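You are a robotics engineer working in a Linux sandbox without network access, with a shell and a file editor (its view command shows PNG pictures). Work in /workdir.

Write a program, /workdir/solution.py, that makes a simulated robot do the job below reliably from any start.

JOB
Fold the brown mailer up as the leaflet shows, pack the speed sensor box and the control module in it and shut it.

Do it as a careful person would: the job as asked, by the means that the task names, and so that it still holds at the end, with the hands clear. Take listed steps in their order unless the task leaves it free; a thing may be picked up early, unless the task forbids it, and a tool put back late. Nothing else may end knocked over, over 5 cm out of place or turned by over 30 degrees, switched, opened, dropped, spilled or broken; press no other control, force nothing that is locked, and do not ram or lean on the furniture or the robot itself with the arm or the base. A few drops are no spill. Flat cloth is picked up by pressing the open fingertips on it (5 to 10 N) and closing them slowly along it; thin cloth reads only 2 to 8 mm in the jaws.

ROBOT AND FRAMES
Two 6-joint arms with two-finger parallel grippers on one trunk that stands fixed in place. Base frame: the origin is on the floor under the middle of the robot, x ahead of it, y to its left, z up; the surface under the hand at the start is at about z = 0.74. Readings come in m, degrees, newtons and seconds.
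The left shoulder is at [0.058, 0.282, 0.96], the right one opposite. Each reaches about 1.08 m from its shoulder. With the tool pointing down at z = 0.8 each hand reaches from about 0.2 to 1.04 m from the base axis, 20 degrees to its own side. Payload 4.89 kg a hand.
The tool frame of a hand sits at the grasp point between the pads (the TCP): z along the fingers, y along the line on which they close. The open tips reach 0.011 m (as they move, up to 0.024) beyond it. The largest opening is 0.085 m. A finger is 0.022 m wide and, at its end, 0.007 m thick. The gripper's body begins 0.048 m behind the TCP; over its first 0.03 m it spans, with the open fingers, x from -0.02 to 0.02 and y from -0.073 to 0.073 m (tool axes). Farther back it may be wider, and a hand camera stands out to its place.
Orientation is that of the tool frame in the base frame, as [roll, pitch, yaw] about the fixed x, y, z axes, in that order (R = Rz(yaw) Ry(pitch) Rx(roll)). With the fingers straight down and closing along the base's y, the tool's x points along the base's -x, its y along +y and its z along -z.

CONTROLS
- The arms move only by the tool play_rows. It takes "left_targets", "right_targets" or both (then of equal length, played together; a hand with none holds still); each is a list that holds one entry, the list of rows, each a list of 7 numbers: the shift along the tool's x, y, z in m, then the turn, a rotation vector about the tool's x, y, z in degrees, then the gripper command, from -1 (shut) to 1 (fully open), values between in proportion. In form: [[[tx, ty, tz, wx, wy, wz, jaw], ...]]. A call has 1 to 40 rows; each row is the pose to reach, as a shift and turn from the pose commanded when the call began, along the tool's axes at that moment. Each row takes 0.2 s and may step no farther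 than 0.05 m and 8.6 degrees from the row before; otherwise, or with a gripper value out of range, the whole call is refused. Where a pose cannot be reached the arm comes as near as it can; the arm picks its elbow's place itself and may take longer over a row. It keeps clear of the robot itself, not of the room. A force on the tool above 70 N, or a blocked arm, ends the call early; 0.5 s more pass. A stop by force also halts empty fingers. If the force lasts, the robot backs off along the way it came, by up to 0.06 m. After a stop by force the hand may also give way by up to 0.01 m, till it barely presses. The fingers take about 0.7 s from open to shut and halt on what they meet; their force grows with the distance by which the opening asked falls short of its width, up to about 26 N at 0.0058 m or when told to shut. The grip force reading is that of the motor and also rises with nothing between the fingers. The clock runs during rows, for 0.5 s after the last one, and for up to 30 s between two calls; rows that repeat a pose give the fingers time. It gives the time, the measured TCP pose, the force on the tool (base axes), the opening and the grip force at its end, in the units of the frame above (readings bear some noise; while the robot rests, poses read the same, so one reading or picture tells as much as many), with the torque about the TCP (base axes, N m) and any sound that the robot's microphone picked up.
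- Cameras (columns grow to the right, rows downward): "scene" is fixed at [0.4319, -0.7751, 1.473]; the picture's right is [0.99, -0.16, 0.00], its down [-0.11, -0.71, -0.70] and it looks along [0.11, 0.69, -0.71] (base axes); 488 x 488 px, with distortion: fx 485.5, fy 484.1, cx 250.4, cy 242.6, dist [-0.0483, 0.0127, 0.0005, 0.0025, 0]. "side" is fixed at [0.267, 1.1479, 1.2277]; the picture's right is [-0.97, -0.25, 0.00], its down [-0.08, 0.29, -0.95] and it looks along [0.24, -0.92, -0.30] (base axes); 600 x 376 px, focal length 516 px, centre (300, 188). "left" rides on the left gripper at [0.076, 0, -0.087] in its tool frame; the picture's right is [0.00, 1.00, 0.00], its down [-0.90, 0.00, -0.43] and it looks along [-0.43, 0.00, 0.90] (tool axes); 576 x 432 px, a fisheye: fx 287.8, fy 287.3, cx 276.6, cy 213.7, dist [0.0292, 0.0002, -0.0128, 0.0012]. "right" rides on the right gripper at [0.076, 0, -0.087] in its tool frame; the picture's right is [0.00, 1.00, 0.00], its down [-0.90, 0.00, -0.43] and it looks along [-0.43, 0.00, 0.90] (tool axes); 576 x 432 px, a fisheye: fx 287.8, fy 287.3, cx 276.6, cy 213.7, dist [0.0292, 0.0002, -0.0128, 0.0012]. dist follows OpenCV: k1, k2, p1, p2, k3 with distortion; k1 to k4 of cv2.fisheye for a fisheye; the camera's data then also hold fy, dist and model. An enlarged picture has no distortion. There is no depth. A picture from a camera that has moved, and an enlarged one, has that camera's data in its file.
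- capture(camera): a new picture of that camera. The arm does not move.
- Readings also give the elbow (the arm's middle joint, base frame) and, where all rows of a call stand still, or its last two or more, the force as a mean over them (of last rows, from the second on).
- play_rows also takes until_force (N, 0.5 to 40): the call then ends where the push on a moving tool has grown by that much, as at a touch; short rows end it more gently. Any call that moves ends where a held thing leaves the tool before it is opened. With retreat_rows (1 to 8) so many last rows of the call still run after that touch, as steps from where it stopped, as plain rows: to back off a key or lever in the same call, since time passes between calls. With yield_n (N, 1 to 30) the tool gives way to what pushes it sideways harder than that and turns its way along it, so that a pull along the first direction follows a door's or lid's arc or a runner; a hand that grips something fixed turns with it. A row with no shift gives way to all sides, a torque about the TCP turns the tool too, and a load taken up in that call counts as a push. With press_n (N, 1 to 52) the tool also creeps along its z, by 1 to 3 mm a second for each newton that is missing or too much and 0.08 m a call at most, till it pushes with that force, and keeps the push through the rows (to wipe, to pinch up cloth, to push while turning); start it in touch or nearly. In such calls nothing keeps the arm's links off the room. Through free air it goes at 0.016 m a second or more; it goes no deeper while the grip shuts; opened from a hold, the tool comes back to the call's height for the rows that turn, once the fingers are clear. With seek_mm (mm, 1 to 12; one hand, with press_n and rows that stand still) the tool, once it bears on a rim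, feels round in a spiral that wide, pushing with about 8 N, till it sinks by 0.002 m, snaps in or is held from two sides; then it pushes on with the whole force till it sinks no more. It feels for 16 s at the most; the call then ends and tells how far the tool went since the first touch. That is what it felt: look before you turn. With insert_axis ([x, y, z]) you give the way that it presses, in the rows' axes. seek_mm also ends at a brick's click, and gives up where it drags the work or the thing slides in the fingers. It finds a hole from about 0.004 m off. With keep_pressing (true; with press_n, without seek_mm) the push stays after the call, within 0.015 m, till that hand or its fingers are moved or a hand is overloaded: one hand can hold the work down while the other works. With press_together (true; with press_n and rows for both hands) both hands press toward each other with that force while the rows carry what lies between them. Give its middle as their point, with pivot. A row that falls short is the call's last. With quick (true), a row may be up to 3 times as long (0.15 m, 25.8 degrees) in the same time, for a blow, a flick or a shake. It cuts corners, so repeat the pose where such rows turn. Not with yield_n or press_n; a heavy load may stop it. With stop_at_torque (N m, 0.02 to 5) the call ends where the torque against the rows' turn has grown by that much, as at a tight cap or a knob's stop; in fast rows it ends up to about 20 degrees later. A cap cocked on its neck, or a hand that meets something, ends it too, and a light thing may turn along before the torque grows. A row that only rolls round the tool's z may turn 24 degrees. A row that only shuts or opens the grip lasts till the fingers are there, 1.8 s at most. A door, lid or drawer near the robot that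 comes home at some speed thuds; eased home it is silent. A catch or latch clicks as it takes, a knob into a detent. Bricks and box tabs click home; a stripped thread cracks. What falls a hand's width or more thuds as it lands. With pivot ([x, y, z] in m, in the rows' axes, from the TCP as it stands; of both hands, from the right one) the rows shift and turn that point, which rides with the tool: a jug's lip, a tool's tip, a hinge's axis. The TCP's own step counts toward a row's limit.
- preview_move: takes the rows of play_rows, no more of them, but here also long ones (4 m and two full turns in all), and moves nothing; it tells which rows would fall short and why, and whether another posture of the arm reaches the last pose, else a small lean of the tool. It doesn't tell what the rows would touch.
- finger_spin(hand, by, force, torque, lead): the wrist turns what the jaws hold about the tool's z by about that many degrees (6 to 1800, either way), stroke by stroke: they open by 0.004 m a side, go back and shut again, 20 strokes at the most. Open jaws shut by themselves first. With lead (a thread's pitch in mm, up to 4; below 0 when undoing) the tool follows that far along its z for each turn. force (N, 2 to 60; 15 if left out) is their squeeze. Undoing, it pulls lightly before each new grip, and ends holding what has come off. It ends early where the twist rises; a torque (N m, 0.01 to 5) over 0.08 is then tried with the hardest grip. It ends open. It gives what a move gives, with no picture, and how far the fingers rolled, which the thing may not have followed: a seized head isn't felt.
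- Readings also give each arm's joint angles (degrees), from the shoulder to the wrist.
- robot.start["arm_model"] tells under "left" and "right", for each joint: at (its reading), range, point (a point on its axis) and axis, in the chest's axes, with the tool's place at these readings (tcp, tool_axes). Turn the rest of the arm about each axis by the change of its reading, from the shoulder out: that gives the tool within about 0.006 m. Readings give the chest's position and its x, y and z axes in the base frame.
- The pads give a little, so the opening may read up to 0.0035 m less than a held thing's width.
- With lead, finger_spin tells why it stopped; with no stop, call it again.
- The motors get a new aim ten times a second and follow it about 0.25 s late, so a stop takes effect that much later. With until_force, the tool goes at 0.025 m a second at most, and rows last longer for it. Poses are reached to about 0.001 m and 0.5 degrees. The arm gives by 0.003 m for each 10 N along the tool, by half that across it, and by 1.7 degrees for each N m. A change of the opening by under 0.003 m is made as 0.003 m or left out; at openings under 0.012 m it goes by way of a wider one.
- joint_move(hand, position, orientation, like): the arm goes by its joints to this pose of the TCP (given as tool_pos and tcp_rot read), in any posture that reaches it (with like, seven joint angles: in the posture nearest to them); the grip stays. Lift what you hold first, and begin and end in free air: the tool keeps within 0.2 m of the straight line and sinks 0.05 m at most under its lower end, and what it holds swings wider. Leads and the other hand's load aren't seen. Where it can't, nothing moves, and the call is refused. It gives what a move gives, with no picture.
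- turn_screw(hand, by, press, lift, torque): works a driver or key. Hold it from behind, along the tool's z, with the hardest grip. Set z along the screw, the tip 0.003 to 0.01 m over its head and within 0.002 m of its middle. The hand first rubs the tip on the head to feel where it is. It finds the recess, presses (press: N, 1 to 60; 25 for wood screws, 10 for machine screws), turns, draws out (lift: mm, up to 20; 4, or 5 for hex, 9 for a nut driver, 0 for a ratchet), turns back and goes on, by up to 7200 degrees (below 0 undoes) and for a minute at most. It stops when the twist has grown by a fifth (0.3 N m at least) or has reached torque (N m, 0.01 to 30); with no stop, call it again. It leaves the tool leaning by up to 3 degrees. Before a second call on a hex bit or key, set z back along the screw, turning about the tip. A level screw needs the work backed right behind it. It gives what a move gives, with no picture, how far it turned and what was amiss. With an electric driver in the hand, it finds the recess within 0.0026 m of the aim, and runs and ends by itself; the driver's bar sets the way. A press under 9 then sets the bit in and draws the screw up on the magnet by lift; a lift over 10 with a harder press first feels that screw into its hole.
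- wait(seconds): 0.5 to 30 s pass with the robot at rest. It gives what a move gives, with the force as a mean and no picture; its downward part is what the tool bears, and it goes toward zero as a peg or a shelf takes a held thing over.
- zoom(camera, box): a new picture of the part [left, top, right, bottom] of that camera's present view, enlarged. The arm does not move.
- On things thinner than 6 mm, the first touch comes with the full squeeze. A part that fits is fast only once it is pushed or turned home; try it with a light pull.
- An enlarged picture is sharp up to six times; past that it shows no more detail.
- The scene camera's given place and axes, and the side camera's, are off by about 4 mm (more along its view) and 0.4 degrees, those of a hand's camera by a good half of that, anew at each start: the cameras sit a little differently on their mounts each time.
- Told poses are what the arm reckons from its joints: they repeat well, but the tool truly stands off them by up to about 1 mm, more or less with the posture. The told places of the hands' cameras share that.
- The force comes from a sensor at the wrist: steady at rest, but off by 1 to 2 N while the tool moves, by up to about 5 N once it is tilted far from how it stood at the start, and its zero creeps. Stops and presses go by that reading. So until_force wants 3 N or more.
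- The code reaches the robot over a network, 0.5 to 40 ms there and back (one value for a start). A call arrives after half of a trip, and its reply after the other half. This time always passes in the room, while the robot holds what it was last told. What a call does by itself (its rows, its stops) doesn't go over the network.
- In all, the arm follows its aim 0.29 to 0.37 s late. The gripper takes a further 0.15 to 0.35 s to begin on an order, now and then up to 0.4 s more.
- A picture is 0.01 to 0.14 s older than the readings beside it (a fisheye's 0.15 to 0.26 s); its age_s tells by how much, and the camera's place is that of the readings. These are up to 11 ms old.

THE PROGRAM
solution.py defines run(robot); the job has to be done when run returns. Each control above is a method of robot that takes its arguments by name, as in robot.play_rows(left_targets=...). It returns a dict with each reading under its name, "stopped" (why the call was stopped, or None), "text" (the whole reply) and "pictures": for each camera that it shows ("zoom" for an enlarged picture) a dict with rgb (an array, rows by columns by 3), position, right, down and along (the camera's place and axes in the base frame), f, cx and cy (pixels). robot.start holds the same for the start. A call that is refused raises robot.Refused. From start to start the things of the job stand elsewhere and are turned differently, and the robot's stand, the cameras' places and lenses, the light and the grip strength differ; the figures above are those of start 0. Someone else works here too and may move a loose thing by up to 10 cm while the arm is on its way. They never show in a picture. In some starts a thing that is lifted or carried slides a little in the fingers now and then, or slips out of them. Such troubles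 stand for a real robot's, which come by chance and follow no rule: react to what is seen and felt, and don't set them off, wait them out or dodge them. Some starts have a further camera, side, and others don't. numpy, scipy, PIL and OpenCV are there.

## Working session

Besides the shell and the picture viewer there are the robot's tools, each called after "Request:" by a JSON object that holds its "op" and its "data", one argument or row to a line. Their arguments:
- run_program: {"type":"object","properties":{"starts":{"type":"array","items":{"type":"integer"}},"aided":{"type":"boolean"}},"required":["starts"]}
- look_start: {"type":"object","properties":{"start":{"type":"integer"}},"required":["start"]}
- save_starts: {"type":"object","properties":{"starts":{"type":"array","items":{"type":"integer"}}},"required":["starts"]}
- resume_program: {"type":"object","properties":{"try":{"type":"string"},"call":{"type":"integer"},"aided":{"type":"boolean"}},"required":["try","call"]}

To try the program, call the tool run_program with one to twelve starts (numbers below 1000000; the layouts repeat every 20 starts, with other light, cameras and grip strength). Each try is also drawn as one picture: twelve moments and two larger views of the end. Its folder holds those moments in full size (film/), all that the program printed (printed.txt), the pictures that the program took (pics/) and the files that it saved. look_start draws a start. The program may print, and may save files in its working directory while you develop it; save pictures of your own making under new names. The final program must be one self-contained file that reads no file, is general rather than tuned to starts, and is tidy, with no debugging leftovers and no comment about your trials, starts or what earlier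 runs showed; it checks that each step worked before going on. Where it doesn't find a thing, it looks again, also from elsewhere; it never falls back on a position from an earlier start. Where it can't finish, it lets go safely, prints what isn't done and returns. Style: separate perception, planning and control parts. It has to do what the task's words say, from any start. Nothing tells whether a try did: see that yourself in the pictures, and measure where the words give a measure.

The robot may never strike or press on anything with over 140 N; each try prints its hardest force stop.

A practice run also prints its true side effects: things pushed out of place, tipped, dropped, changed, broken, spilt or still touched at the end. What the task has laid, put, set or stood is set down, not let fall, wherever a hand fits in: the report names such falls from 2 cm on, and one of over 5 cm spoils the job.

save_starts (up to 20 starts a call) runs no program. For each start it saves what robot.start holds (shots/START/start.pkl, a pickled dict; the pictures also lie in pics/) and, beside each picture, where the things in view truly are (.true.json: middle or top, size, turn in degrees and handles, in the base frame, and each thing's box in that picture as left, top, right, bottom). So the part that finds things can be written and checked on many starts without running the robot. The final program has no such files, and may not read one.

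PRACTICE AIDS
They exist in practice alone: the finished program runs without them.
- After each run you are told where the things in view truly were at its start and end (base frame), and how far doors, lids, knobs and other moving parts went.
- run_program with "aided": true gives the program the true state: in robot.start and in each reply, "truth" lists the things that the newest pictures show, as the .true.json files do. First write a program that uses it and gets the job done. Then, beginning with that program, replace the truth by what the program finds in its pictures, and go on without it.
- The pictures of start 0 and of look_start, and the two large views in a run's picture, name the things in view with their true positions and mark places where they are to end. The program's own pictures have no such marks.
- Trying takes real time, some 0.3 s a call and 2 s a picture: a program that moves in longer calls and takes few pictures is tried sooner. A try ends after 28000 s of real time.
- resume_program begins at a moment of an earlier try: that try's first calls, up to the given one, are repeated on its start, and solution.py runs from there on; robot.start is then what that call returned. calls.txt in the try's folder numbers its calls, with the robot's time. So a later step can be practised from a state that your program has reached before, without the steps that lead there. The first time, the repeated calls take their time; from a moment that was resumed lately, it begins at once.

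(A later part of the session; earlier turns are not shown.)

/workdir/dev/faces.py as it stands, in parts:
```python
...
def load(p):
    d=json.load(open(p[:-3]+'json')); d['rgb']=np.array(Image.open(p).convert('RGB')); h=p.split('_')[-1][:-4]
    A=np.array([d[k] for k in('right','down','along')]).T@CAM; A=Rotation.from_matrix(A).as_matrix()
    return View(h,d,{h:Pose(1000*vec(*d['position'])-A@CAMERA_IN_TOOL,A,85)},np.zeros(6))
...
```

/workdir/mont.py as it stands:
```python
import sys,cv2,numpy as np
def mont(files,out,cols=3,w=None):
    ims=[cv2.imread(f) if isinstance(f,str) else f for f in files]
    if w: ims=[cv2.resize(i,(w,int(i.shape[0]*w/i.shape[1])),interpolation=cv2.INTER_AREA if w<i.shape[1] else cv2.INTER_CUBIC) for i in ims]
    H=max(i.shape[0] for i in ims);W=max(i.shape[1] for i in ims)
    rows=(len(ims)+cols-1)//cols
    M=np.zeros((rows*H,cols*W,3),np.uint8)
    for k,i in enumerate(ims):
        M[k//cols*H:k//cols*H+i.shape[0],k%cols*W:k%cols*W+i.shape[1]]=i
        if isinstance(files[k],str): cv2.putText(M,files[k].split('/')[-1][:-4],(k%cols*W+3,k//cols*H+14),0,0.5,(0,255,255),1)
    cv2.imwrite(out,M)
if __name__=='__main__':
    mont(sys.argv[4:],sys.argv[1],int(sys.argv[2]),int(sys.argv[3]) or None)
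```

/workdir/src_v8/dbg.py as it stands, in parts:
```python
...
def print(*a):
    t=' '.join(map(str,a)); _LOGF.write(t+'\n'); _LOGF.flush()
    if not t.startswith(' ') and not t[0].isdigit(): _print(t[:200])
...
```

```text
truly, parts that move: brown mailer right lid wing turns from 90 (shut) to 0 (open) degrees: 0 at the start, 0 to 172 on the way, 90.7 at the end; brown mailer left front ear turns from 90 (shut) to 0 (open) degrees: -0 at the start, -64.8 to 159.8 on the way, 89.4 at the end; brown mailer right back ear turns from 90 (shut) to 0 (open) degrees: 0 at the start, -53.8 to 155 on the way, 89.5 at the end; brown mailer tuck flap turns from 90 (shut) to 0 (open) degrees: -0 at the start, -0 to 88.2 on the way, 88.2 at the end; brown mailer lid turns from 90 (shut) to 0 (open) degrees: -0 at the start, -80 to 91.4 on the way, 91.4 at the end; brown mailer front wall turns from 90 (shut) to 0 (open) degrees: 0 at the start, 0 to 157.2 on the way, 89.2 at the end; brown mailer back wall turns from 90 (shut) to 0 (open) degrees: -0 at the start, -0 to 156.2 on the way, 91.2 at the end; brown mailer right outer wall turns from 90 (shut) to 0 (open) degrees: -0 at the start, -0 to 90.5 on the way, 89.6 at the end
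Trouble while trying to fold the right ears in: an ear jams.
Trouble while trying to pack the speed sensor box: it slipped from the fingers.
Trouble while trying to pack the control module: it slipped from the fingers.
The mailer is folded, packed and shut.

start 68: the program ran to its end; ended at 815 s after 391 calls; force stops 0; side effects: none; picture: runs/082_start68/film.png
truly, at the start (base frame, m): brown mailer middle [0.519, 0.062, 0.741], turned -67.0 degrees; speed sensor box middle [0.444, 0.295, 0.749], turned 28.0 degrees; brown mailer inside top [0.523, 0.064, 0.743], turned -67.0 degrees; control module middle [0.417, -0.267, 0.749], turned -73.0 degrees; brown mailer right inner wall middle [0.592, -0.107, 0.741], turned to -0.0 degrees (shut 90.0, open 0.0); brown mailer right wall top middle [0.579, -0.077, 0.741], turned to -0.0 degrees (shut 90.0, open 0.0); brown mailer right front ear middle [0.488, -0.068, 0.741], turned to -0.0 degrees (shut 90.0, open 0.0); brown mailer right outer wall middle [0.566, -0.047, 0.741], turned to -0.0 degrees (shut 90.0, open 0.0); brown mailer right back ear middle [0.635, -0.005, 0.741], turned to 0.0 degrees (shut 90.0, open 0.0); brown mailer left lid wing middle [0.628, 0.217, 0.741], turned to 0.0 degrees (shut 90.0, open 0.0); brown mailer front wall middle [0.444, 0.03, 0.741], turned to 0.0 degrees (shut 90.0, open 0.0); brown mailer left back ear middle [0.55, 0.192, 0.741], turned to 0.0 degrees (shut 90.0, open 0.0); brown mailer tuck flap middle [0.737, 0.156, 0.741], turned to -0.0 degrees (shut 90.0, open 0.0); brown mailer lid middle [0.667, 0.126, 0.741], turned to -0.0 degrees (shut 90.0, open 0.0); brown mailer right lid wing middle [0.706, 0.035, 0.741], turned to 0.0 degrees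 (shut 90.0, open 0.0); brown mailer back wall middle [0.594, 0.094, 0.741], turned to -0.0 degrees (shut 90.0, open 0.0)
truly, at the end (base frame, m): brown mailer middle [0.446, 0.005, 0.741], turned -93.0 degrees; speed sensor box middle [0.443, 0.006, 0.752], turned -93.0 degrees; brown mailer inside top [0.45, 0.005, 0.743], turned -93.0 degrees; control module middle [0.442, -0.002, 0.77], turned -93.0 degrees; brown mailer left wall top middle [0.451, 0.09, 0.801], turned to 93.1 degrees (shut 90.0, open 0.0); brown mailer right wall top middle [0.441, -0.08, 0.802], turned to 83.7 degrees (shut 90.0, open 0.0); brown mailer left back ear middle [0.48, 0.089, 0.77], turned to 89.5 degrees (shut 90.0, open 0.0); brown mailer left outer wall middle [0.452, 0.094, 0.772], turned to 89.6 degrees (shut 90.0, open 0.0); brown mailer left lid wing middle [0.452, 0.082, 0.777], turned to 91.6 degrees (shut 90.0, open 0.0); brown mailer right back ear middle [0.47, -0.081, 0.77], turned to 89.5 degrees (shut 90.0, open 0.0); brown mailer left inner wall middle [0.451, 0.087, 0.772], turned to 86.2 degrees (shut 90.0, open 0.0); brown mailer right outer wall middle [0.441, -0.083, 0.772], turned to 89.6 degrees (shut 90.0, open 0.0); brown mailer right lid wing middle [0.443, -0.071, 0.777], turned to 91.9 degrees (shut 90.0, open 0.0); brown mailer right inner wall middle [0.442, -0.076, 0.773], turned to 95.6 degrees (shut 90.0, open 0.0); brown mailer left front ear middle [0.422, 0.092, 0.77], turned to 89.4 degrees (shut 90.0, open 0.0); brown mailer right front ear middle [0.412, -0.078, 0.77], turned to 89.4 degrees (shut 90.0, open 0.0)
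truly, parts that move: brown mailer right inner wall turns from 90 (shut) to 0 (open) degrees: -0 at the start, -0.1 to 139 on the way, 95.6 at the end; brown mailer right wall top turns from 90 (shut) to 0 (open) degrees: -0 at the start, -0 to 85.1 on the way, 83.7 at the end; brown mailer right front ear turns from 90 (shut) to 0 (open) degrees: -0 at the start, -66 to 160.1 on the way, 89.4 at the end; brown mailer right outer wall turns from 90 (shut) to 0 (open) degrees: -0 at the start, -0 to 90.5 on the way, 89.6 at the end; brown mailer right back ear turns from 90 (shut) to 0 (open) degrees: 0 at the start, -57.5 to 155.9 on the way, 89.5 at the end; brown mailer left lid wing turns from 90 (shut) to 0 (open) degrees: 0 at the start, 0 to 172 on the way, 91.6 at the end; brown mailer front wall turns from 90 (shut) to 0 (open) degrees: 0 at the start, 0 to 157.6 on the way, 89.2 at the end; brown mailer left back ear turns from 90 (shut) to 0 (open) degrees: 0 at the start, -57.5 to 156.2 on the way, 89.5 at the end
The mailer is folded, packed and shut.

start 69: the program ran to its end; ended at 846 s after 406 calls; force stops 0; side effects: none; picture: runs/082_start69/film.png
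truly, at the start (base frame, m): brown mailer middle [0.55, 0.042, 0.741], turned -129.0 degrees; speed sensor box middle [0.412, 0.322, 0.749], turned -169.0 degrees; brown mailer inside top [0.553, 0.039, 0.743], turned -129.0 degrees; control module middle [0.455, -0.3, 0.749], turned 27.0 degrees; brown mailer right lid wing middle [0.613, -0.137, 0.741], turned to 0.0 degrees (shut 90.0, open 0.0); brown mailer left front ear middle [0.556, 0.176, 0.741], turned to -0.0 degrees (shut 90.0, open 0.0); brown mailer tuck flap middle [0.734, -0.109, 0.741], turned to -0.0 degrees (shut 90.0, open 0.0); brown mailer lid middle [0.675, -0.06, 0.741], turned to -0.0 degrees (shut 90.0, open 0.0); brown mailer right back ear middle [0.544, -0.092, 0.741], turned to 0.0 degrees (shut 90.0, open 0.0); brown mailer left inner wall middle [0.667, 0.184, 0.741], turned to -0.0 degrees (shut 90.0, open 0.0); brown mailer left wall top middle [0.646, 0.159, 0.741], turned to -0.0 degrees (shut 90.0, open 0.0); brown mailer left outer wall middle [0.625, 0.134, 0.741], turned to -0.0 degrees (shut 90.0, open 0.0); brown mailer back wall middle [0.613, -0.01, 0.741], turned to -0.0 degrees (shut 90.0, open 0.0); brown mailer right outer wall middle [0.475, -0.05, 0.741], turned to -0.0 degrees (shut 90.0, open 0.0); brown mailer right wall top middle [0.454, -0.076, 0.741], turned to -0.0 degrees (shut 90.0, open 0.0); brown mailer front wall middle [0.487, 0.093, 0.741], turned to 0.0 degrees (shut 90.0, open 0.0)
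truly, at the end (base frame, m): brown mailer middle [0.447, -0.001, 0.741], turned -88.0 degrees; speed sensor box middle [0.442, 0.0, 0.752], turned 91.0 degrees; brown mailer inside top [0.451, -0.001, 0.743], turned -88.0 degrees; control module middle [0.443, 0.008, 0.77], turned 92.0 degrees; brown mailer right wall top middle [0.45, -0.086, 0.801], turned to 93.2 degrees (shut 90.0, open 0.0); brown mailer left wall top middle [0.444, 0.084, 0.801], turned to 92.8 degrees (shut 90.0, open 0.0); brown mailer right back ear middle [0.478, -0.085, 0.77], turned to 89.5 degrees (shut 90.0, open 0.0); brown mailer left back ear middle [0.472, 0.085, 0.77], turned to 89.5 degrees (shut 90.0, open 0.0); brown mailer right outer wall middle [0.45, -0.09, 0.772], turned to 89.6 degrees (shut 90.0, open 0.0); brown mailer right lid wing middle [0.451, -0.077, 0.777], turned to 92.3 degrees (shut 90.0, open 0.0); brown mailer right inner wall middle [0.45, -0.083, 0.772], turned to 86.1 degrees (shut 90.0, open 0.0); brown mailer left outer wall middle [0.444, 0.087, 0.772], turned to 89.5 degrees (shut 90.0, open 0.0); brown mailer left lid wing middle [0.446, 0.075, 0.777], turned to 92.8 degrees (shut 90.0, open 0.0); brown mailer left inner wall middle [0.444, 0.08, 0.772], turned to 86.5 degrees (shut 90.0, open 0.0); brown mailer right front ear middle [0.42, -0.087, 0.77], turned to 89.4 degrees (shut 90.0, open 0.0); brown mailer left front ear middle [0.415, 0.083, 0.77], turned to 89.4 degrees (shut 90.0, open 0.0)
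truly, parts that move: brown mailer right lid wing turns from 90 (shut) to 0 (open) degrees: 0 at the start, 0 to 172 on the way, 92.3 at the end; brown mailer left front ear turns from 90 (shut) to 0 (open) degrees: -0 at the start, -69.4 to 157.6 on the way, 89.4 at the end; brown mailer tuck flap turns from 90 (shut) to 0 (open) degrees: -0 at the start, -0 to 88.2 on the way, 88.2 at the end; brown mailer lid turns from 90 (shut) to 0 (open) degrees: -0 at the start, -79.6 to 91.4 on the way, 91.4 at the end; brown mailer right back ear turns from 90 (shut) to 0 (open) degrees: 0 at the start, -53.6 to 154.6 on the way, 89.5 at the end; brown mailer left inner wall turns from 90 (shut) to 0 (open) degrees: -0 at the start, -0.1 to 137.5 on the way, 86.5 at the end; brown mailer left wall top turns from 90 (shut) to 0 (open) degrees: -0 at the start, -0 to 95 on the way, 92.8 at the end; brown mailer left outer wall turns from 90 (shut) to 0 (open) degrees: -0 at the start, -0.1 to 90.5 on the way, 89.5 at the end
Trouble while trying to pack the control module: the control module is not in the fingers.
The mailer is folded, packed and shut.
```

```bash
cd /workdir; cat runs/082_start61/calls.txt | tr '\n' ';'; ls runs/082_start61/pics/*.png | xargs -n1 basename | tr '\n' ' '; python3 - <<'E'
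import glob,json,os
for p in sorted(glob.glob('/workdir/runs/082_start61/pics/*_right.json')): print(os.path.basename(p),json.load(open(p))['position'])
E
python3 mont.py v/a.png 3 430 $(ls runs/082_start61/pics/*_right.png | tail -6)
```

```text
1 2.3 s play_rows;2 2.4 s capture;3 2.4 s capture;4 4.5 s play_rows;5 4.5 s capture;6 4.6 s capture;7 23.9 s play_rows;8 23.9 s capture;9 25.6 s play_rows;10 27.7 s play_rows;11 30.1 s play_rows;12 32.1 s play_rows;13 35.2 s play_rows;14 36.5 s play_rows;15 38.1 s play_rows;16 39.6 s play_rows;17 39.7 s capture;18 41.2 s play_rows;19 42.7 s play_rows;20 44.0 s play_rows;21 48.7 s play_rows;22 48.7 s capture;23 48.7 s capture;000_left.png 000_right.png 000_scene.png 000_side.png 002_left.png 003_right.png 005_left.png 006_right.png 009_right.png 020_right.png 027_left.png 028_right.png 000_right.json [0.4733, -0.1097, 1.1649]
003_right.json [0.4994, -0.2202, 1.109]
006_right.json [0.5005, -0.2194, 1.1096]
009_right.json [0.714, -0.2841, 0.9639]
020_right.json [0.5722, -0.4567, 0.9635]
028_right.json [0.5348, -0.2697, 1.0921]
```

View /workdir/v/a.png

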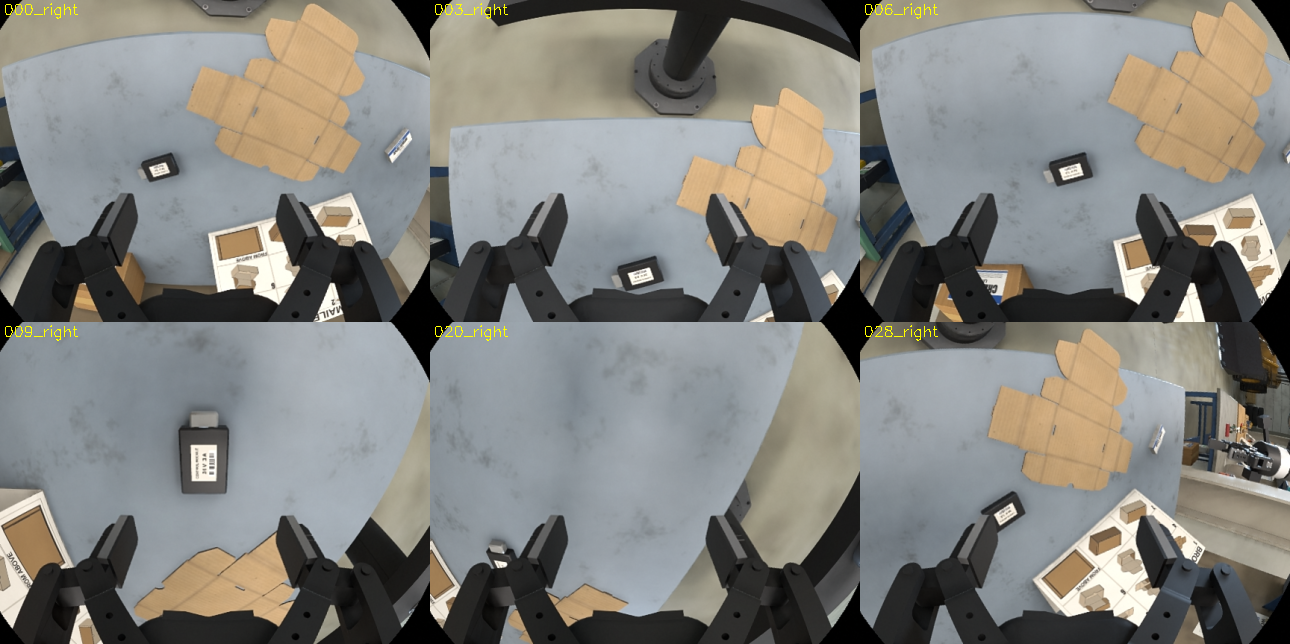

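```bash
cd /workdir && ls && wc -l src/*.py && cat src/job.py
```

```text
__pycache__
b.sh
dev
log.txt
m.py
mont.py
pics
runs
shots
solution.py
src
src_v1
src_v2
src_v3
src_v4
src_v5
src_v6
src_v7
src_v8
start0
tr.py
v
  186 src/ctrl.py
   74 src/dbg.py
  149 src/head.py
  596 src/job.py
  397 src/plan.py
  342 src/see.py
 1744 total


# ======================================================================================
# The job
# ======================================================================================

SURVEYS = (((500, 220, 28), (500, 220, 0)), ((560, 400, 20), (600, 140, -10)))
OVER_FOLD = 160
SQUARE_WING = 93
SPRUNG_SIDE = (50, 36, 74)
FITS_IN_TRAY = 62


class Unfinished(Exception):
    """A step failed for good."""


def expect(condition, complaint):
    if not condition:
        raise Trouble(complaint)


class Job:
    def __init__(self, robot):
        self.arms = Arms(robot)
        self.height = TABLE_HEIGHT
        self.edge = self.station = self.mailer = None
        self.places, self.views, self.packed = {}, [], []
        self.unsettled, self.stages = {}, []
        self.doubt = self.retries = 0
        self.carrier = self.holder = 'left'

    def agenda(self):
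        """(what, how, arguments) in the leaflet's order."""
        return [
            ('find the mailer and the things to pack', self.survey),
            ("lay the blank straight at the table's edge", self.place_blank),
            ('measure the cameras against the blank', self.calibrate),
            ('raise the tuck flap off the table', self.pry, 'tuck', 'right'),
            *((f'raise the {side} inner wall off the table', self.pry, 'inner', side) for side in ('right', 'left')),
            ('raise the lid off the table', self.lift_lid),
            ('fold the front wall up', self.fold_front),
            ('fold the back wall up', self.fold_back),
            *((f'fold the {side} ears in', self.fold_ears, side) for side in ('right', 'left')),
            *((f'roll the {side} side wall and lock its tab', self.lock_side, side) for side in HANDS),
            ('bend the lid back', self.bend_lid_back),
            *((f'pack the {item.name}', self.pack, item) for item in ITEMS),
            ('fold the wings and the tuck flap', self.fold_lid_flaps),
            ('set the wings square', self.square_wings),
            ('shut the lid', self.shut),
        ]

    # ---- Hands and eyes

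    def hand(self, name, frame=None):
        """A hand in the mailer's frame, or in a frame where the mailer is to be."""
        return Hand(self.arms, name, frame or self.mailer.frame, name == 'left')

    def free_hand(self, name):
        """A hand in the table's frame."""
        return Hand(self.arms, name, Frame(UP * self.height, 0), False)

    def stand(self, pose):
        """The hands go to a pose at the station and to its mirror image."""
        self.arms.fly({name: self.hand(name, self.station).to_base(pose) for name in HANDS}, self.height + CRUISE)

    def views_from(self, pose):
        self.stand(pose)
        return [self.arms.view(name) for name in HANDS]

    def look(self, expected=None):
        """Both hands stand back and the model is fitted afresh, with the creases that were worked on.

        After a step that was cut short, the fit is also begun from each stage at which that step may have left them.
        """
        self.views = self.views_from(watch_pose())
        guesses = [Mailer(self.mailer.frame, {**self.mailer.angles, **angles})
                   for angles in ([expected] if expected else [{}, *self.stages])]
        mailer = max((recognise_mailer(guess, self.views, self.unsettled) for guess in guesses),
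                     key=lambda found: overlap(found, self.views))
        self.doubt = misfit(mailer, self.views)
        expect(self.doubt < 0.1, 'the mailer does not look as it should')
        self.mailer, self.unsettled, self.stages = mailer, {}, []
        return mailer.angles

    def confirm(self, hand):
        """Before hand touches the mailer, the other hand checks that it still lies where it did."""
        expect(misfit(self.mailer, [self.arms.view(OTHER[hand.name])]) < self.doubt + 0.04, 'the mailer has been moved')

    def hold(self, name, pose, force):
        self.holder, hand = name, self.hand(name)
        hand.fly(shifted(pose, dz=50))
        self.confirm(hand)
        hand.press(pose, force)
        return hand

    def pinch_front(self, name, station):
        """Takes the front wall and slides the mailer to station, where the other hand looks how it came to lie."""
        self.holder, hand, pose = name, self.hand(name), pinch_on_front(48 if self.packed else 32)
        hand.fly(backed(pose, 70))
        self.confirm(hand)
        hand.move(pose, step=12)
        expect(1 < hand.close() < 6, 'the front wall is not between the fingers')
        self.station = station
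        self.unsettled = {'front': (60, 100), 'back': (35, 100)}
        self.mailer = Mailer(self.mailer.frame, {**self.mailer.angles, 'front': 90})
        if not lies_at(self.mailer.frame, station, 2):
            hand = self.hand(name, station)
            hand.move(opened(pose, 0), step=10, turn=3, carrying=True)
            self.mailer = Mailer(station, self.mailer.angles)
            self.hand(OTHER[name], station).fly(watch_pose())
        views = [self.arms.view(OTHER[name])]
        self.mailer = fit_folds(self.mailer, views, {'back': self.unsettled['back']})
        expect(misfit(self.mailer, views) < self.doubt + 0.04, 'the mailer did not follow the fingers')
        return hand

    def hold_tray(self, name):
        return self.pinch_front(name, station_for_tray(self.edge, self.height))

    @staticmethod
    def let_go(hand):
        hand.release(44)
        hand.move(backed(hand.aim, 80), step=20)

    def bring(self, station, slack):
        """If the mailer lies off station, it is slid there by its front wall."""
        if not lies_at(self.mailer.frame, station, slack):
            self.let_go(self.pinch_front('left', station))
            self.look()

    def retreat(self):
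        """Each hand that is near the table lets go and draws back along its fingers; the one that holds goes last."""
        for name in (OTHER[self.holder], self.holder):
            hand = self.free_hand(name)
            if hand.actual.at[2] < 220:
                if hand.actual.gap > 1:
                    hand.release(max(hand.actual.gap, min(hand.actual.gap + 20, FITS_IN_TRAY)))
                try:
                    hand.move(backed(hand.aim, 20), step=5)
                    hand.move(backed(hand.aim, 60), step=20)
                except Trouble:
                    hand.move(shifted(hand.aim, 0.1 * (500 - hand.aim.at[0]), dz=60), step=10)

    # ---- Finding things and making room

    def survey(self):
        views = []
        for poses in SURVEYS:
            for pose in poses:
                self.arms.fly({name: self.free_hand(name).to_base(survey_pose(name, *pose)) for name in HANDS},
                              self.height + CRUISE)
                views += [self.arms.view(name) for name in HANDS]
            self.edge = self.edge or find_table_edge(views, self.height)
            if self.edge is None:
                continue
            self.station = self.station or station_at_edge(self.edge, self.height)
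            middle = vec(self.edge + 180, 0, self.height)
            for item in ITEMS:
                if item not in self.packed:
                    self.places[item] = find_item_on_table(item, views, self.edge, self.height)
            if self.mailer is None:
                blank = fit_mailer(search_mailer(Mailer(Frame(middle, 0), {}), views, 260, np.arange(0, 360, 4)), views)
                self.mailer = blank if misfit(blank, views) < 0.1 else None
            if self.mailer and all(self.places.values()):
                self.views = views
                return
        raise Trouble('not everything is in sight')

    def place_blank(self, slack=1):
        for _ in range(10):
            route = blank_route(self.mailer.frame, self.station, self.edge)
            in_the_way = [item for item in ITEMS if is_in_the_way(self.places[item].origin, route)]
            if in_the_way:
                self.park(in_the_way[0], route)
            elif lies_at(self.mailer.frame, self.station, slack):
                return
            else:
                self.drag(route)
        raise Trouble('the blank does not come to its place')

    def drag(self, route):
        paths, end = drag_paths(route, self.edge)
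        self.stand(watch_pose())
        for name in HANDS:
            hand = self.free_hand(name)
            hand.fly(shifted(paths[name][0], dz=50))
            if name == HANDS[0]:
                self.confirm(hand)
            depth = hand.press(paths[name][0], 10)
            paths[name] = [hand.to_base(shifted(pose, dz=-depth)) for pose in paths[name]]
        self.arms.move(paths, step=DRAG_STEP)
        self.arms.move({name: [shifted(path[-1], dz=height) for height in (4, 8, 12, 40)] for name, path in paths.items()})
        self.mailer = Mailer(end, self.mailer.angles)
        self.look()

    def calibrate(self):
        views = [view for pose in (*calibration_poses(), watch_pose()) for view in self.views_from(pose)]
        self.mailer = fit_mailer(self.mailer, views, mounts=self.arms.mounts)
        expect(misfit(self.mailer, views) < 0.02, 'the pictures of the blank disagree')

    # ---- The items

    def pick(self, item):
        """Takes an item from the table, after a close look, and lifts it just clear."""
        for _ in range(4):
            if self.places[item] is None:
                self.survey()
            place = self.places[item]
            expect(not is_between_walls(place.origin, self.mailer), f'the {item.name} lies askew in the mailer')
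            hand = self.free_hand('left' if place.origin[1] > 0 else 'right')
            easy = -135 * SIDE[hand.name]
            grip = over_item(place.origin - UP * self.height, easy + wrapped(place.yaw - easy, 180), item.width)
            if np.linalg.norm((hand.aim.at - grip.at)[:2]) < 15 and hand.aim.at[2] < 160:
                break
            hand.fly(opened(shifted(grip, dz=110), WIDE_OPEN))
            self.places[item] = find_item(item, [self.arms.view(hand.name)], place.origin, 120)
        else:
            raise Trouble(f'the {item.name} does not keep its place')
        self.take(hand, item, opened(grip, item.width + 26))
        return hand

    @staticmethod
    def take(hand, item, grip):
        hand.move(backed(grip, 35))
        expect(not hand.move(grip, step=5, until_force=8), f'the fingers met something beside the {item.name}')
        expect(abs(hand.close(item.width - 5) - item.width) < 3.5, f'the {item.name} is not in the fingers')
        hand.move(shifted(hand.aim, dz=12), step=6, carrying=True)

    def park(self, item, route):
        spots = [spot for spot in parking_places(self.places[item].origin, route, self.edge)
                 if is_bare_table(self.views, vec(*spot[:2], self.height), 55)]
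        spot = (spots or parking_places(self.places[item].origin, route, self.edge))[0]
        hand = self.pick(item)
        hand.move(hand.aim._replace(at=vec(*spot[:2], hand.aim.at[2])), step=20, carrying=True)
        self.set_down(hand, item)

    def set_down(self, hand, item):
        hand.move(shifted(hand.aim, dz=-12), step=4, until_force=5)
        spot = vec(*hand.to_base(hand.aim).at[:2], self.height + item.height)
        hand.release(item.width + 26)
        hand.move(opened(shifted(hand.aim, dz=110), WIDE_OPEN))
        self.places[item] = find_item(item, [self.arms.view(hand.name)], spot, 120)
        expect(self.places[item], f'the {item.name} is not where it was set down')
        hand.move(shifted(hand.aim, dz=CRUISE - hand.aim.at[2]))

    def pack(self, item):
        floor = CARD + sum(other.height for other in self.packed)
        if not (self.retries and self.recover(item, floor)):
            self.bring(station_for_tray(self.edge, self.height), 8)
            self.carrier = self.pick(item).name
            self.put_in(self.hand(self.carrier), item, floor)
        self.settle(item, floor)
        self.packed.append(item)
        self.look()

    def put_in(self, hand, item, floor):
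        """Carries the item low to the mailer and over its side. If it can't go in, it is set down beside it."""
        inside, above, beside = packing_poses(item, floor + item.height)
        low = shifted(beside, dz=hand.aim.at[2] - beside.at[2])
        hand.move(low, step=25, carrying=True)
        try:
            self.confirm(hand)
        except Trouble:
            self.set_down(hand, item)
            raise
        hand.move(beside, above, step=25, carrying=True)
        hand.move(inside, step=5, until_force=10, carrying=True)
        if hand.actual.at[2] > inside.at[2] + 12:
            hand.move(above, beside, low, step=20, carrying=True)
            self.set_down(hand, item)
            raise Trouble(f'the {item.name} does not go in')
        hand.release(item.width + 5)
        hand.move(opened(above, item.width + 5), step=20)

    def peer(self):
        """A picture of the mailer from above, by the hand that last carried an item."""
        hand = self.hand(self.carrier)
        hand.fly(PEERING, 0 if abs(hand.aim.at[0]) < 80 else CRUISE)
        return self.arms.view(hand.name)

    def recover(self, item, floor):
        """Looks whether the item has fallen at the mailer, and takes it off the wall. True if it lies inside."""
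        side = SIDE[self.carrier]
        places = [(side * u, z, side * tilt) for u, z, tilt in resting_places(item, floor)]
        lie = find_item_at_mailer(item, [*self.views, self.peer()], self.mailer.frame, places)
        if lie and is_inside(lie):
            return True
        self.stand(watch_pose())
        if lie and is_on_wall(lie):
            self.take_off_wall(item, lie)
            self.look()
        elif lie:
            self.places[item] = Frame(self.mailer.frame.to_base(lie.at), self.mailer.frame.yaw + lie.yaw)
        return False

    def take_off_wall(self, item, lie):
        """The hand that the item's top faces lifts it, levels it and sets it down beside the mailer."""
        self.carrier = 'right' if (lie.tilt or lie.at[0]) > 0 else 'left'
        hand = self.hand(self.carrier)
        grip = across_leaning(item, lie, SIDE[hand.name])
        hand.fly(backed(grip, 90))
        self.take(hand, item, grip)
        high, out, low = (over_item(vec(u, -5, z + item.height), 180, item.width)._replace(gap=hand.aim.gap)
                          for u, z in ((grip.at[0], 95), (210, 95), (210, 12)))
        hand.move(hand.aim._replace(at=high.at), high, out, low, step=15, carrying=True)
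        self.set_down(hand, item)

    def settle(self, item, floor):
        """Checks that the item lies flat inside, and slides it out of the way of the lid's flaps."""
        for _ in range(3):
            lie = find_item_at_mailer(item, [self.peer()], self.mailer.frame, resting_places(item, floor)[:1])
            expect(lie, f'the {item.name} does not lie in the mailer')
            shift = shift_to_clear(item, lie)
            if abs(shift).max() < 6.5:
                return
            self.stand(watch_pose())
            hand = self.hand('right' if lie.at[0] > 0 else 'left')
            holder = self.hold(OTHER[hand.name], hold_on_side_wall(), 30)
            hand.fly(shifted(on_packed(lie), dz=70))
            hand.press(on_packed(lie), 8)
            hand.move(shifted(hand.aim, *DRAG_GAIN * shift), step=3)
            hand.lift_off()
            holder.lift_off()
            self.look()
        raise Trouble(f'the {item.name} lies in the way of the flaps')

    # ---- Folding

    def pry(self, flap, side):
        name = flap if flap == 'tuck' else f'{side} inner'
        if self.mailer.angles.get(name, 0) > 14:
            return
        self.place_blank(slack=2.5)
        holder = self.hold(OTHER[side], HOLD_ON_LID if flap == 'tuck' else HOLD_ON_FAR_WALL, 30)
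        hand, out = self.hand(side), crease({}, FLAPS[flap][0])[1]
        first, squeeze = max(self.mailer.angles.get(name, 0), 0), min(7.5 + 1.5 * self.retries, 11)
        beside = on_flap_edge(flap, 0, -8)
        aside = shifted(beside, 120, -60, 80) if flap == 'tuck' else shifted(beside, dz=80)
        hand.fly(aside, 90)
        hand.move(shifted(beside, dz=30))
        hand.move(shifted(beside, dz=3.5), step=9)
        hand.move(shifted(beside, dz=-2.3), step=0.8)
        table = hand.actual.at[2] - beside.at[2]
        hand.move(*(shifted(on_flap_edge(flap, 0, depth), dz=table - 2.3) for depth in (-8, 6)), step=1.5)
        found = hand.actual.at - on_flap_edge(flap, first, 0).at
        self.unsettled = {name: (0, 60)}
        hand.move(*(shifted(on_flap_edge(flap, angle, squeeze), *(found - UP * np.interp(angle - first, [0, 5], [2.5, 0])))
                    for angle in steps(first, 60 if flap == 'tuck' else 65, 5)))
        hand.move(*(shifted(hand.aim, *(out + 0.3 * UP) * distance) for distance in (5, 10, 20, 30)), aside)
        holder.lift_off()
        expect(self.look({name: 25})[name] > 14, 'the flap stayed down')

    def lift_lid(self):
        if self.mailer.angles.get('back', 0) > 35:
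            return
        self.place_blank(slack=2.5)
        holder, hand = self.hold('left', HOLD_FOR_LIFT, 34), self.hand('right')
        path = lid_lift_path(108)
        first = path[0][1]
        hand.fly(shifted(first, du=25, dz=25))
        hand.move(shifted(first, du=22, dz=3), shifted(first, du=18), step=5)
        self.unsettled = {'back': (0, 90), 'lid': (-10, 50), 'tuck': (10, 70)}
        hand.move(*(pose for _, pose in path), step=15)
        hand.move(*(pose for angle, pose in path[::-1] if angle >= 45))
        hand.move(shifted(hand.aim, 90, 20, 10))
        holder.lift_off()
        expect(self.look({'back': 50, 'lid': 3, 'tuck': 31})['back'] > 35, 'the lid stayed down')

    @staticmethod
    def over_fold(hand, name, pose_at):
        """From 140 degrees on, pushes until the wall, felt by the fingertips, is bent far enough to rest upright."""
        told = 140
        for _ in range(6):
            lacking = OVER_FOLD - wall_angle_at(name, opened(hand.actual, 0))
            if lacking < 1.5 or told >= 185:
                break
            further = min(told + min(15, 1.1 * lacking), 185)
            hand.move(*map(pose_at, steps(told, further, 1.5)[1:]))
            told = further
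        hand.move(*map(pose_at, steps(told, 108, 5)))
        return lacking < 8

    def fold_front(self):
        first = self.mailer.angles.get('front', 0) - 15
        if first < 0:
            self.place_blank(slack=2)
        elif first > 50:
            self.bring(self.station, 3)
        holder, hand, first = self.hold('left', HOLD_ON_BASE, 42), self.hand('right'), max(first, 0)
        hand.fly(shifted(on_front(first), dv=-10, dz=30))
        hand.move(shifted(on_front(first), dv=-8), on_front(first), step=5)
        self.unsettled = {'front': (0, 120), 'left front ear': (-60, 10), 'right front ear': (-60, 10)}
        hand.move(*map(on_front, steps(first, 140, 4)))
        bent = self.over_fold(hand, 'front', on_front)
        hand.move(*map(on_front, steps(108, 75, 5)))
        hand.move(shifted(hand.aim, dv=-10, dz=60))
        holder.lift_off()
        angles = self.look({'front': 85, 'left front ear': -30, 'right front ear': -30})
        expect(bent and angles['front'] > 65, 'the front wall does not stay up')

    def fold_back(self):
        self.bring(station_for_back(self.edge, self.height), 2)
        holder, hand = self.hold('left', HOLD_ON_SIDE_FLAP, 44), self.hand('right')
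        first = min(self.mailer.angles['back'] - 8, 75)
        hand.fly(shifted(on_back(first), 220, 30, 20))
        hand.move(shifted(on_back(first), 60, 40, 10), on_back(first))
        self.unsettled = {'back': (40, 120), 'front': (60, 100), 'left back ear': (-60, 10), 'right back ear': (-60, 10)}
        hand.move(*map(on_back, np.r_[steps(first, 88, 4), steps(90, 108, 2), steps(112, 140, 4)]))
        bent = self.over_fold(hand, 'back', on_back)
        hand.move(shifted(hand.aim, dv=70, dz=10))
        holder.lift_off()
        angles = self.look({'back': 88, 'lid': 0, 'left back ear': -27, 'right back ear': -27})
        expect(bent and angles['back'] > 68, 'the back wall does not stay up')

    def fold_ears(self, side):
        holder, hand = self.hold_tray(OTHER[side]), self.hand(side)
        names = [f'{side} back ear', f'{side} front ear']
        self.unsettled.update({name: (-40, 100) for name in names})
        for wall, last, entry in (('back', 165, (70, 20, 35)), ('front', 160, (0, -10, 40))):
            path = ear_path(wall, last)
            hand.fly(shifted(path[0][1], *entry), 190)
            hand.move(path[0][1], step=15)
            expect(not hand.move(*(pose for _, pose in path), until_force=9), 'an ear jams')
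            hand.move(*(pose for angle, pose in path[::-1] if angle > 62))
            hand.move(backed(hand.aim, 70))
        self.let_go(holder)
        angles = self.look({'back': 78, 'front': 86, **dict.fromkeys(names, 82)})
        expect(min(angles[name] for name in names) > 55, 'an ear still stands out')

    def stand_back_wall(self, hand):
        first = self.mailer.angles['back'] - 15
        hand.fly(shifted(behind_lid(first), du=150))
        hand.move(*map(behind_lid, steps(first, 98, 5)))
        hand.move(behind_lid(78), shifted(behind_lid(78), du=150))

    def lock_side(self, side):
        names = [f'{side} outer', f'{side} top', f'{side} inner']
        angles = [self.mailer.angles.get(name, 0) for name in names]
        if angles[0] > 82:
            return
        holder, hand = self.hold_tray(OTHER[side]), self.hand(side)
        if self.mailer.angles['back'] < 84:
            self.stand_back_wall(hand)
        path, clicks = side_path(*angles), self.arms.clicks
        hand.fly(shifted(path[0], du=20, dz=40), 170)
        hand.move(shifted(path[0], du=15, dz=6), step=15)
        hand.move(path[0], step=5)
        locked = {name: angle for name, angle in TRAY.items() if name.startswith(side)}
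        self.unsettled.update(zip(names, ((0, 95), (0, 100), (10, 110))))
        self.stages = [dict(zip(names, SPRUNG_SIDE)), locked]
        hand.move(*path, step=15)
        hand.move(on_ridge(28, 15, 82), on_ridge(38, 13, 70), step=8, turn=5)
        hand.move(on_ridge(38, 13, 54), step=3)
        hand.close()
        self.press_home(hand, clicks)
        hand.move(on_ridge(38, 0, 62), step=4)
        hand.release(30)
        hand.move(backed(hand.aim, 90))
        self.let_go(holder)
        expect(self.look({'back': 88, 'front': 90, **locked})[f'{side} outer'] > 82, 'the side wall sprang open')

    def press_home(self, hand, clicks):
        """The palm presses on the ridge in small steps: until the tab clicks, and two more to seat it."""
        seating, height = 0, 50
        while height > 32 and seating < 3 and hand.force[2] < (44 if seating else 61):
            height -= 2 if hand.force[2] < 46 else 1
            hand.move(*[on_ridge(38, 0, height)] * 3, step=2)
            seating += self.arms.clicks > clicks

    def bend_lid_back(self):
        holder, hand = self.hold_tray('left'), self.hand('right')
        first = self.mailer.angles['back'] - 90 + self.mailer.angles['lid'] + 10
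        hand.fly(shifted(before_lid(first), du=110, dz=20))
        self.unsettled = {'lid': (-70, 20)}
        hand.move(*map(before_lid, steps(first, -86, 6)))
        hand.move(*map(before_lid, steps(-80, -25, 8)))
        hand.move(shifted(hand.aim, du=110, dz=20))
        self.let_go(holder)
        expect(self.look({**TRAY, 'lid': -41})['lid'] < -25, 'the lid is still over the box')

    def fold_lid_flaps(self):
        """One hand holds the lid while the other folds a wing, then they swap. A half-folded wing gives no hold."""
        self.bring(station_for_tray(self.edge, self.height), 4)
        lid, wings = self.mailer.angles['lid'], {name: self.mailer.angles.get(f'{name} wing', 0) for name in HANDS}
        hands = {name: self.hand(name) for name in sorted(HANDS, key=lambda name: 25 < wings[name] < 88)}
        holder, folder = hands.values()
        flat, start = wings[holder.name] <= 25, on_wing(lid, -20, 0)
        holder.fly(backed(across_lid(lid, 44) if flat else on_wing(lid, 50, 48), 100))
        self.confirm(holder)
        folder.fly(backed(start, 70))
        self.unsettled = {'lid': (-70, 0), 'tuck': (20, 100), 'left wing': (0, 130), 'right wing': (0, 130)}
        if flat:
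            holder.move(across_lid(lid, 44), step=15)
            expect(1 < holder.close() < 12, 'the lid is not between the fingers')
        else:
            self.squeeze_wing(holder, lid)
        self.raise_wing(folder, lid)
        self.squeeze_wing(folder, lid)
        if flat:
            holder.release(44)
            holder.move(backed(holder.aim, 85), backed(start, 60))
            self.raise_wing(holder, lid)
            self.squeeze_wing(holder, lid)
        self.leave_wing(hands['right'], lid)
        self.bend_tuck(hands['right'], lid)
        self.leave_wing(hands['left'], lid)
        angles = self.look({'tuck': 59, 'left wing': 103, 'right wing': 103})
        expect(min(angles['left wing'], angles['right wing']) > 88 and angles['tuck'] > 45, 'a flap of the lid sprang back')

    @staticmethod
    def raise_wing(hand, lid):
        """With shut fingers, since an open fingertip curls in when its back is loaded."""
        hand.move(on_wing(lid, -20, 0), step=20)
        hand.move(*(on_wing(lid, angle, 0) for angle in np.r_[steps(-20, 115, 8), steps(105, 50, 12)]))

    @staticmethod
    def squeeze_wing(hand, lid):
        hand.move(*[on_wing(lid, 50, 48)] * 3, step=15)
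        hand.move(*(on_wing(lid, angle, 48) for angle in steps(50, 150, 7)))
        expect(hand.actual.gap < 28, 'the wing is wedged between the fingers')
        hand.move(across_lid(lid, 6, 1.5), across_lid(lid, 0, 1.5), step=4)
        expect(2 < hand.actual.gap < 12, 'the wing does not lie against the lid')

    @staticmethod
    def leave_wing(hand, lid):
        path = [on_wing(lid, angle, 48) for angle in steps(150, 72, 8)]
        hand.release(path[0].gap)
        hand.move(*path)
        hand.move(backed(hand.aim, 80))

    @staticmethod
    def bend_tuck(hand, lid):
        hand.fly(backed(on_tuck(lid, 5), 40), 220)
        hand.move(*(on_tuck(lid, angle) for angle in np.r_[steps(5, 122, 7), steps(115, 40, 10)]))
        hand.move(shifted(hand.aim, du=100, dz=30))

    def square_wings(self):
        """Both hands ease the over-folded wings outward at once, so that their pushes cancel."""
        lid, hands = self.mailer.angles['lid'], [self.hand(name) for name in HANDS]
        first = inside_wing(lid, 120)
        self.arms.fly({hand.name: hand.to_base(backed(first, 60)) for hand in hands}, self.height + CRUISE)
        self.unsettled = {'lid': (-70, 0), 'left wing': (60, 120), 'right wing': (60, 120)}
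        for path, step in (([first], 15), ([inside_wing(lid, SQUARE_WING)] * 2, 3), ([first, backed(first, 60)], 15)):
            self.arms.move({hand.name: list(map(hand.to_base, path)) for hand in hands}, step=step)
        angles = self.look({'left wing': 94, 'right wing': 94})
        expect(min(angles['left wing'], angles['right wing']) > 78, 'a wing stands out')

    def shut(self):
        self.bring(station_for_tray(self.edge, self.height), 8)
        holder, hand = self.hold('left', hold_on_side_wall(), 30), self.hand('right')
        path = shut_path(self.mailer.angles['lid'] - 17)
        hand.fly(shifted(path[0], dz=70))
        hand.move(path[0], step=20)
        self.unsettled = {'lid': (-40, 95), 'tuck': (40, 110)}
        hand.move(*path[1:16])
        expect(holder.force[2] > 12, 'the mailer slid from under the fingers')
        hand.move(*path[16:], step=12, turn=4)
        hand.move(shifted(path[-1], dz=-4), step=2)
        down = hand.actual.at[2] < path[-1].at[2] + 4
        hand.move(shifted(path[-1], dz=70), step=10)
        holder.lift_off()
        angles = self.look({'lid': 91, 'tuck': 88})
        expect(down and angles['lid'] > 85 and angles['tuck'] > 78, 'the lid is not shut')

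    # ---- The whole

    def attempt(self, what, how, *arguments):
        """Does a step; after trouble the hands draw back, look again and try it anew."""
        for self.retries in range(6):
            try:
                if self.retries:
                    self.retreat()
                    if self.mailer:
                        self.look()
                return how(*arguments)
            except Trouble as trouble:
                print(f'Trouble while trying to {what}: {trouble}.')
        raise Unfinished

    def run(self):
        remaining = self.agenda()
        try:
            while remaining:
                self.attempt(*remaining[0])
                remaining.pop(0)
            print('The mailer is folded, packed and shut.')
        except Unfinished:
            try:
                self.retreat()
            except Trouble as trouble:
                print(f'The hands could not draw back fully: {trouble}.')
            print('Not done: ' + '; '.join(what for what, *_ in remaining) + '.')


def run(robot):
    Job(robot).run()
```

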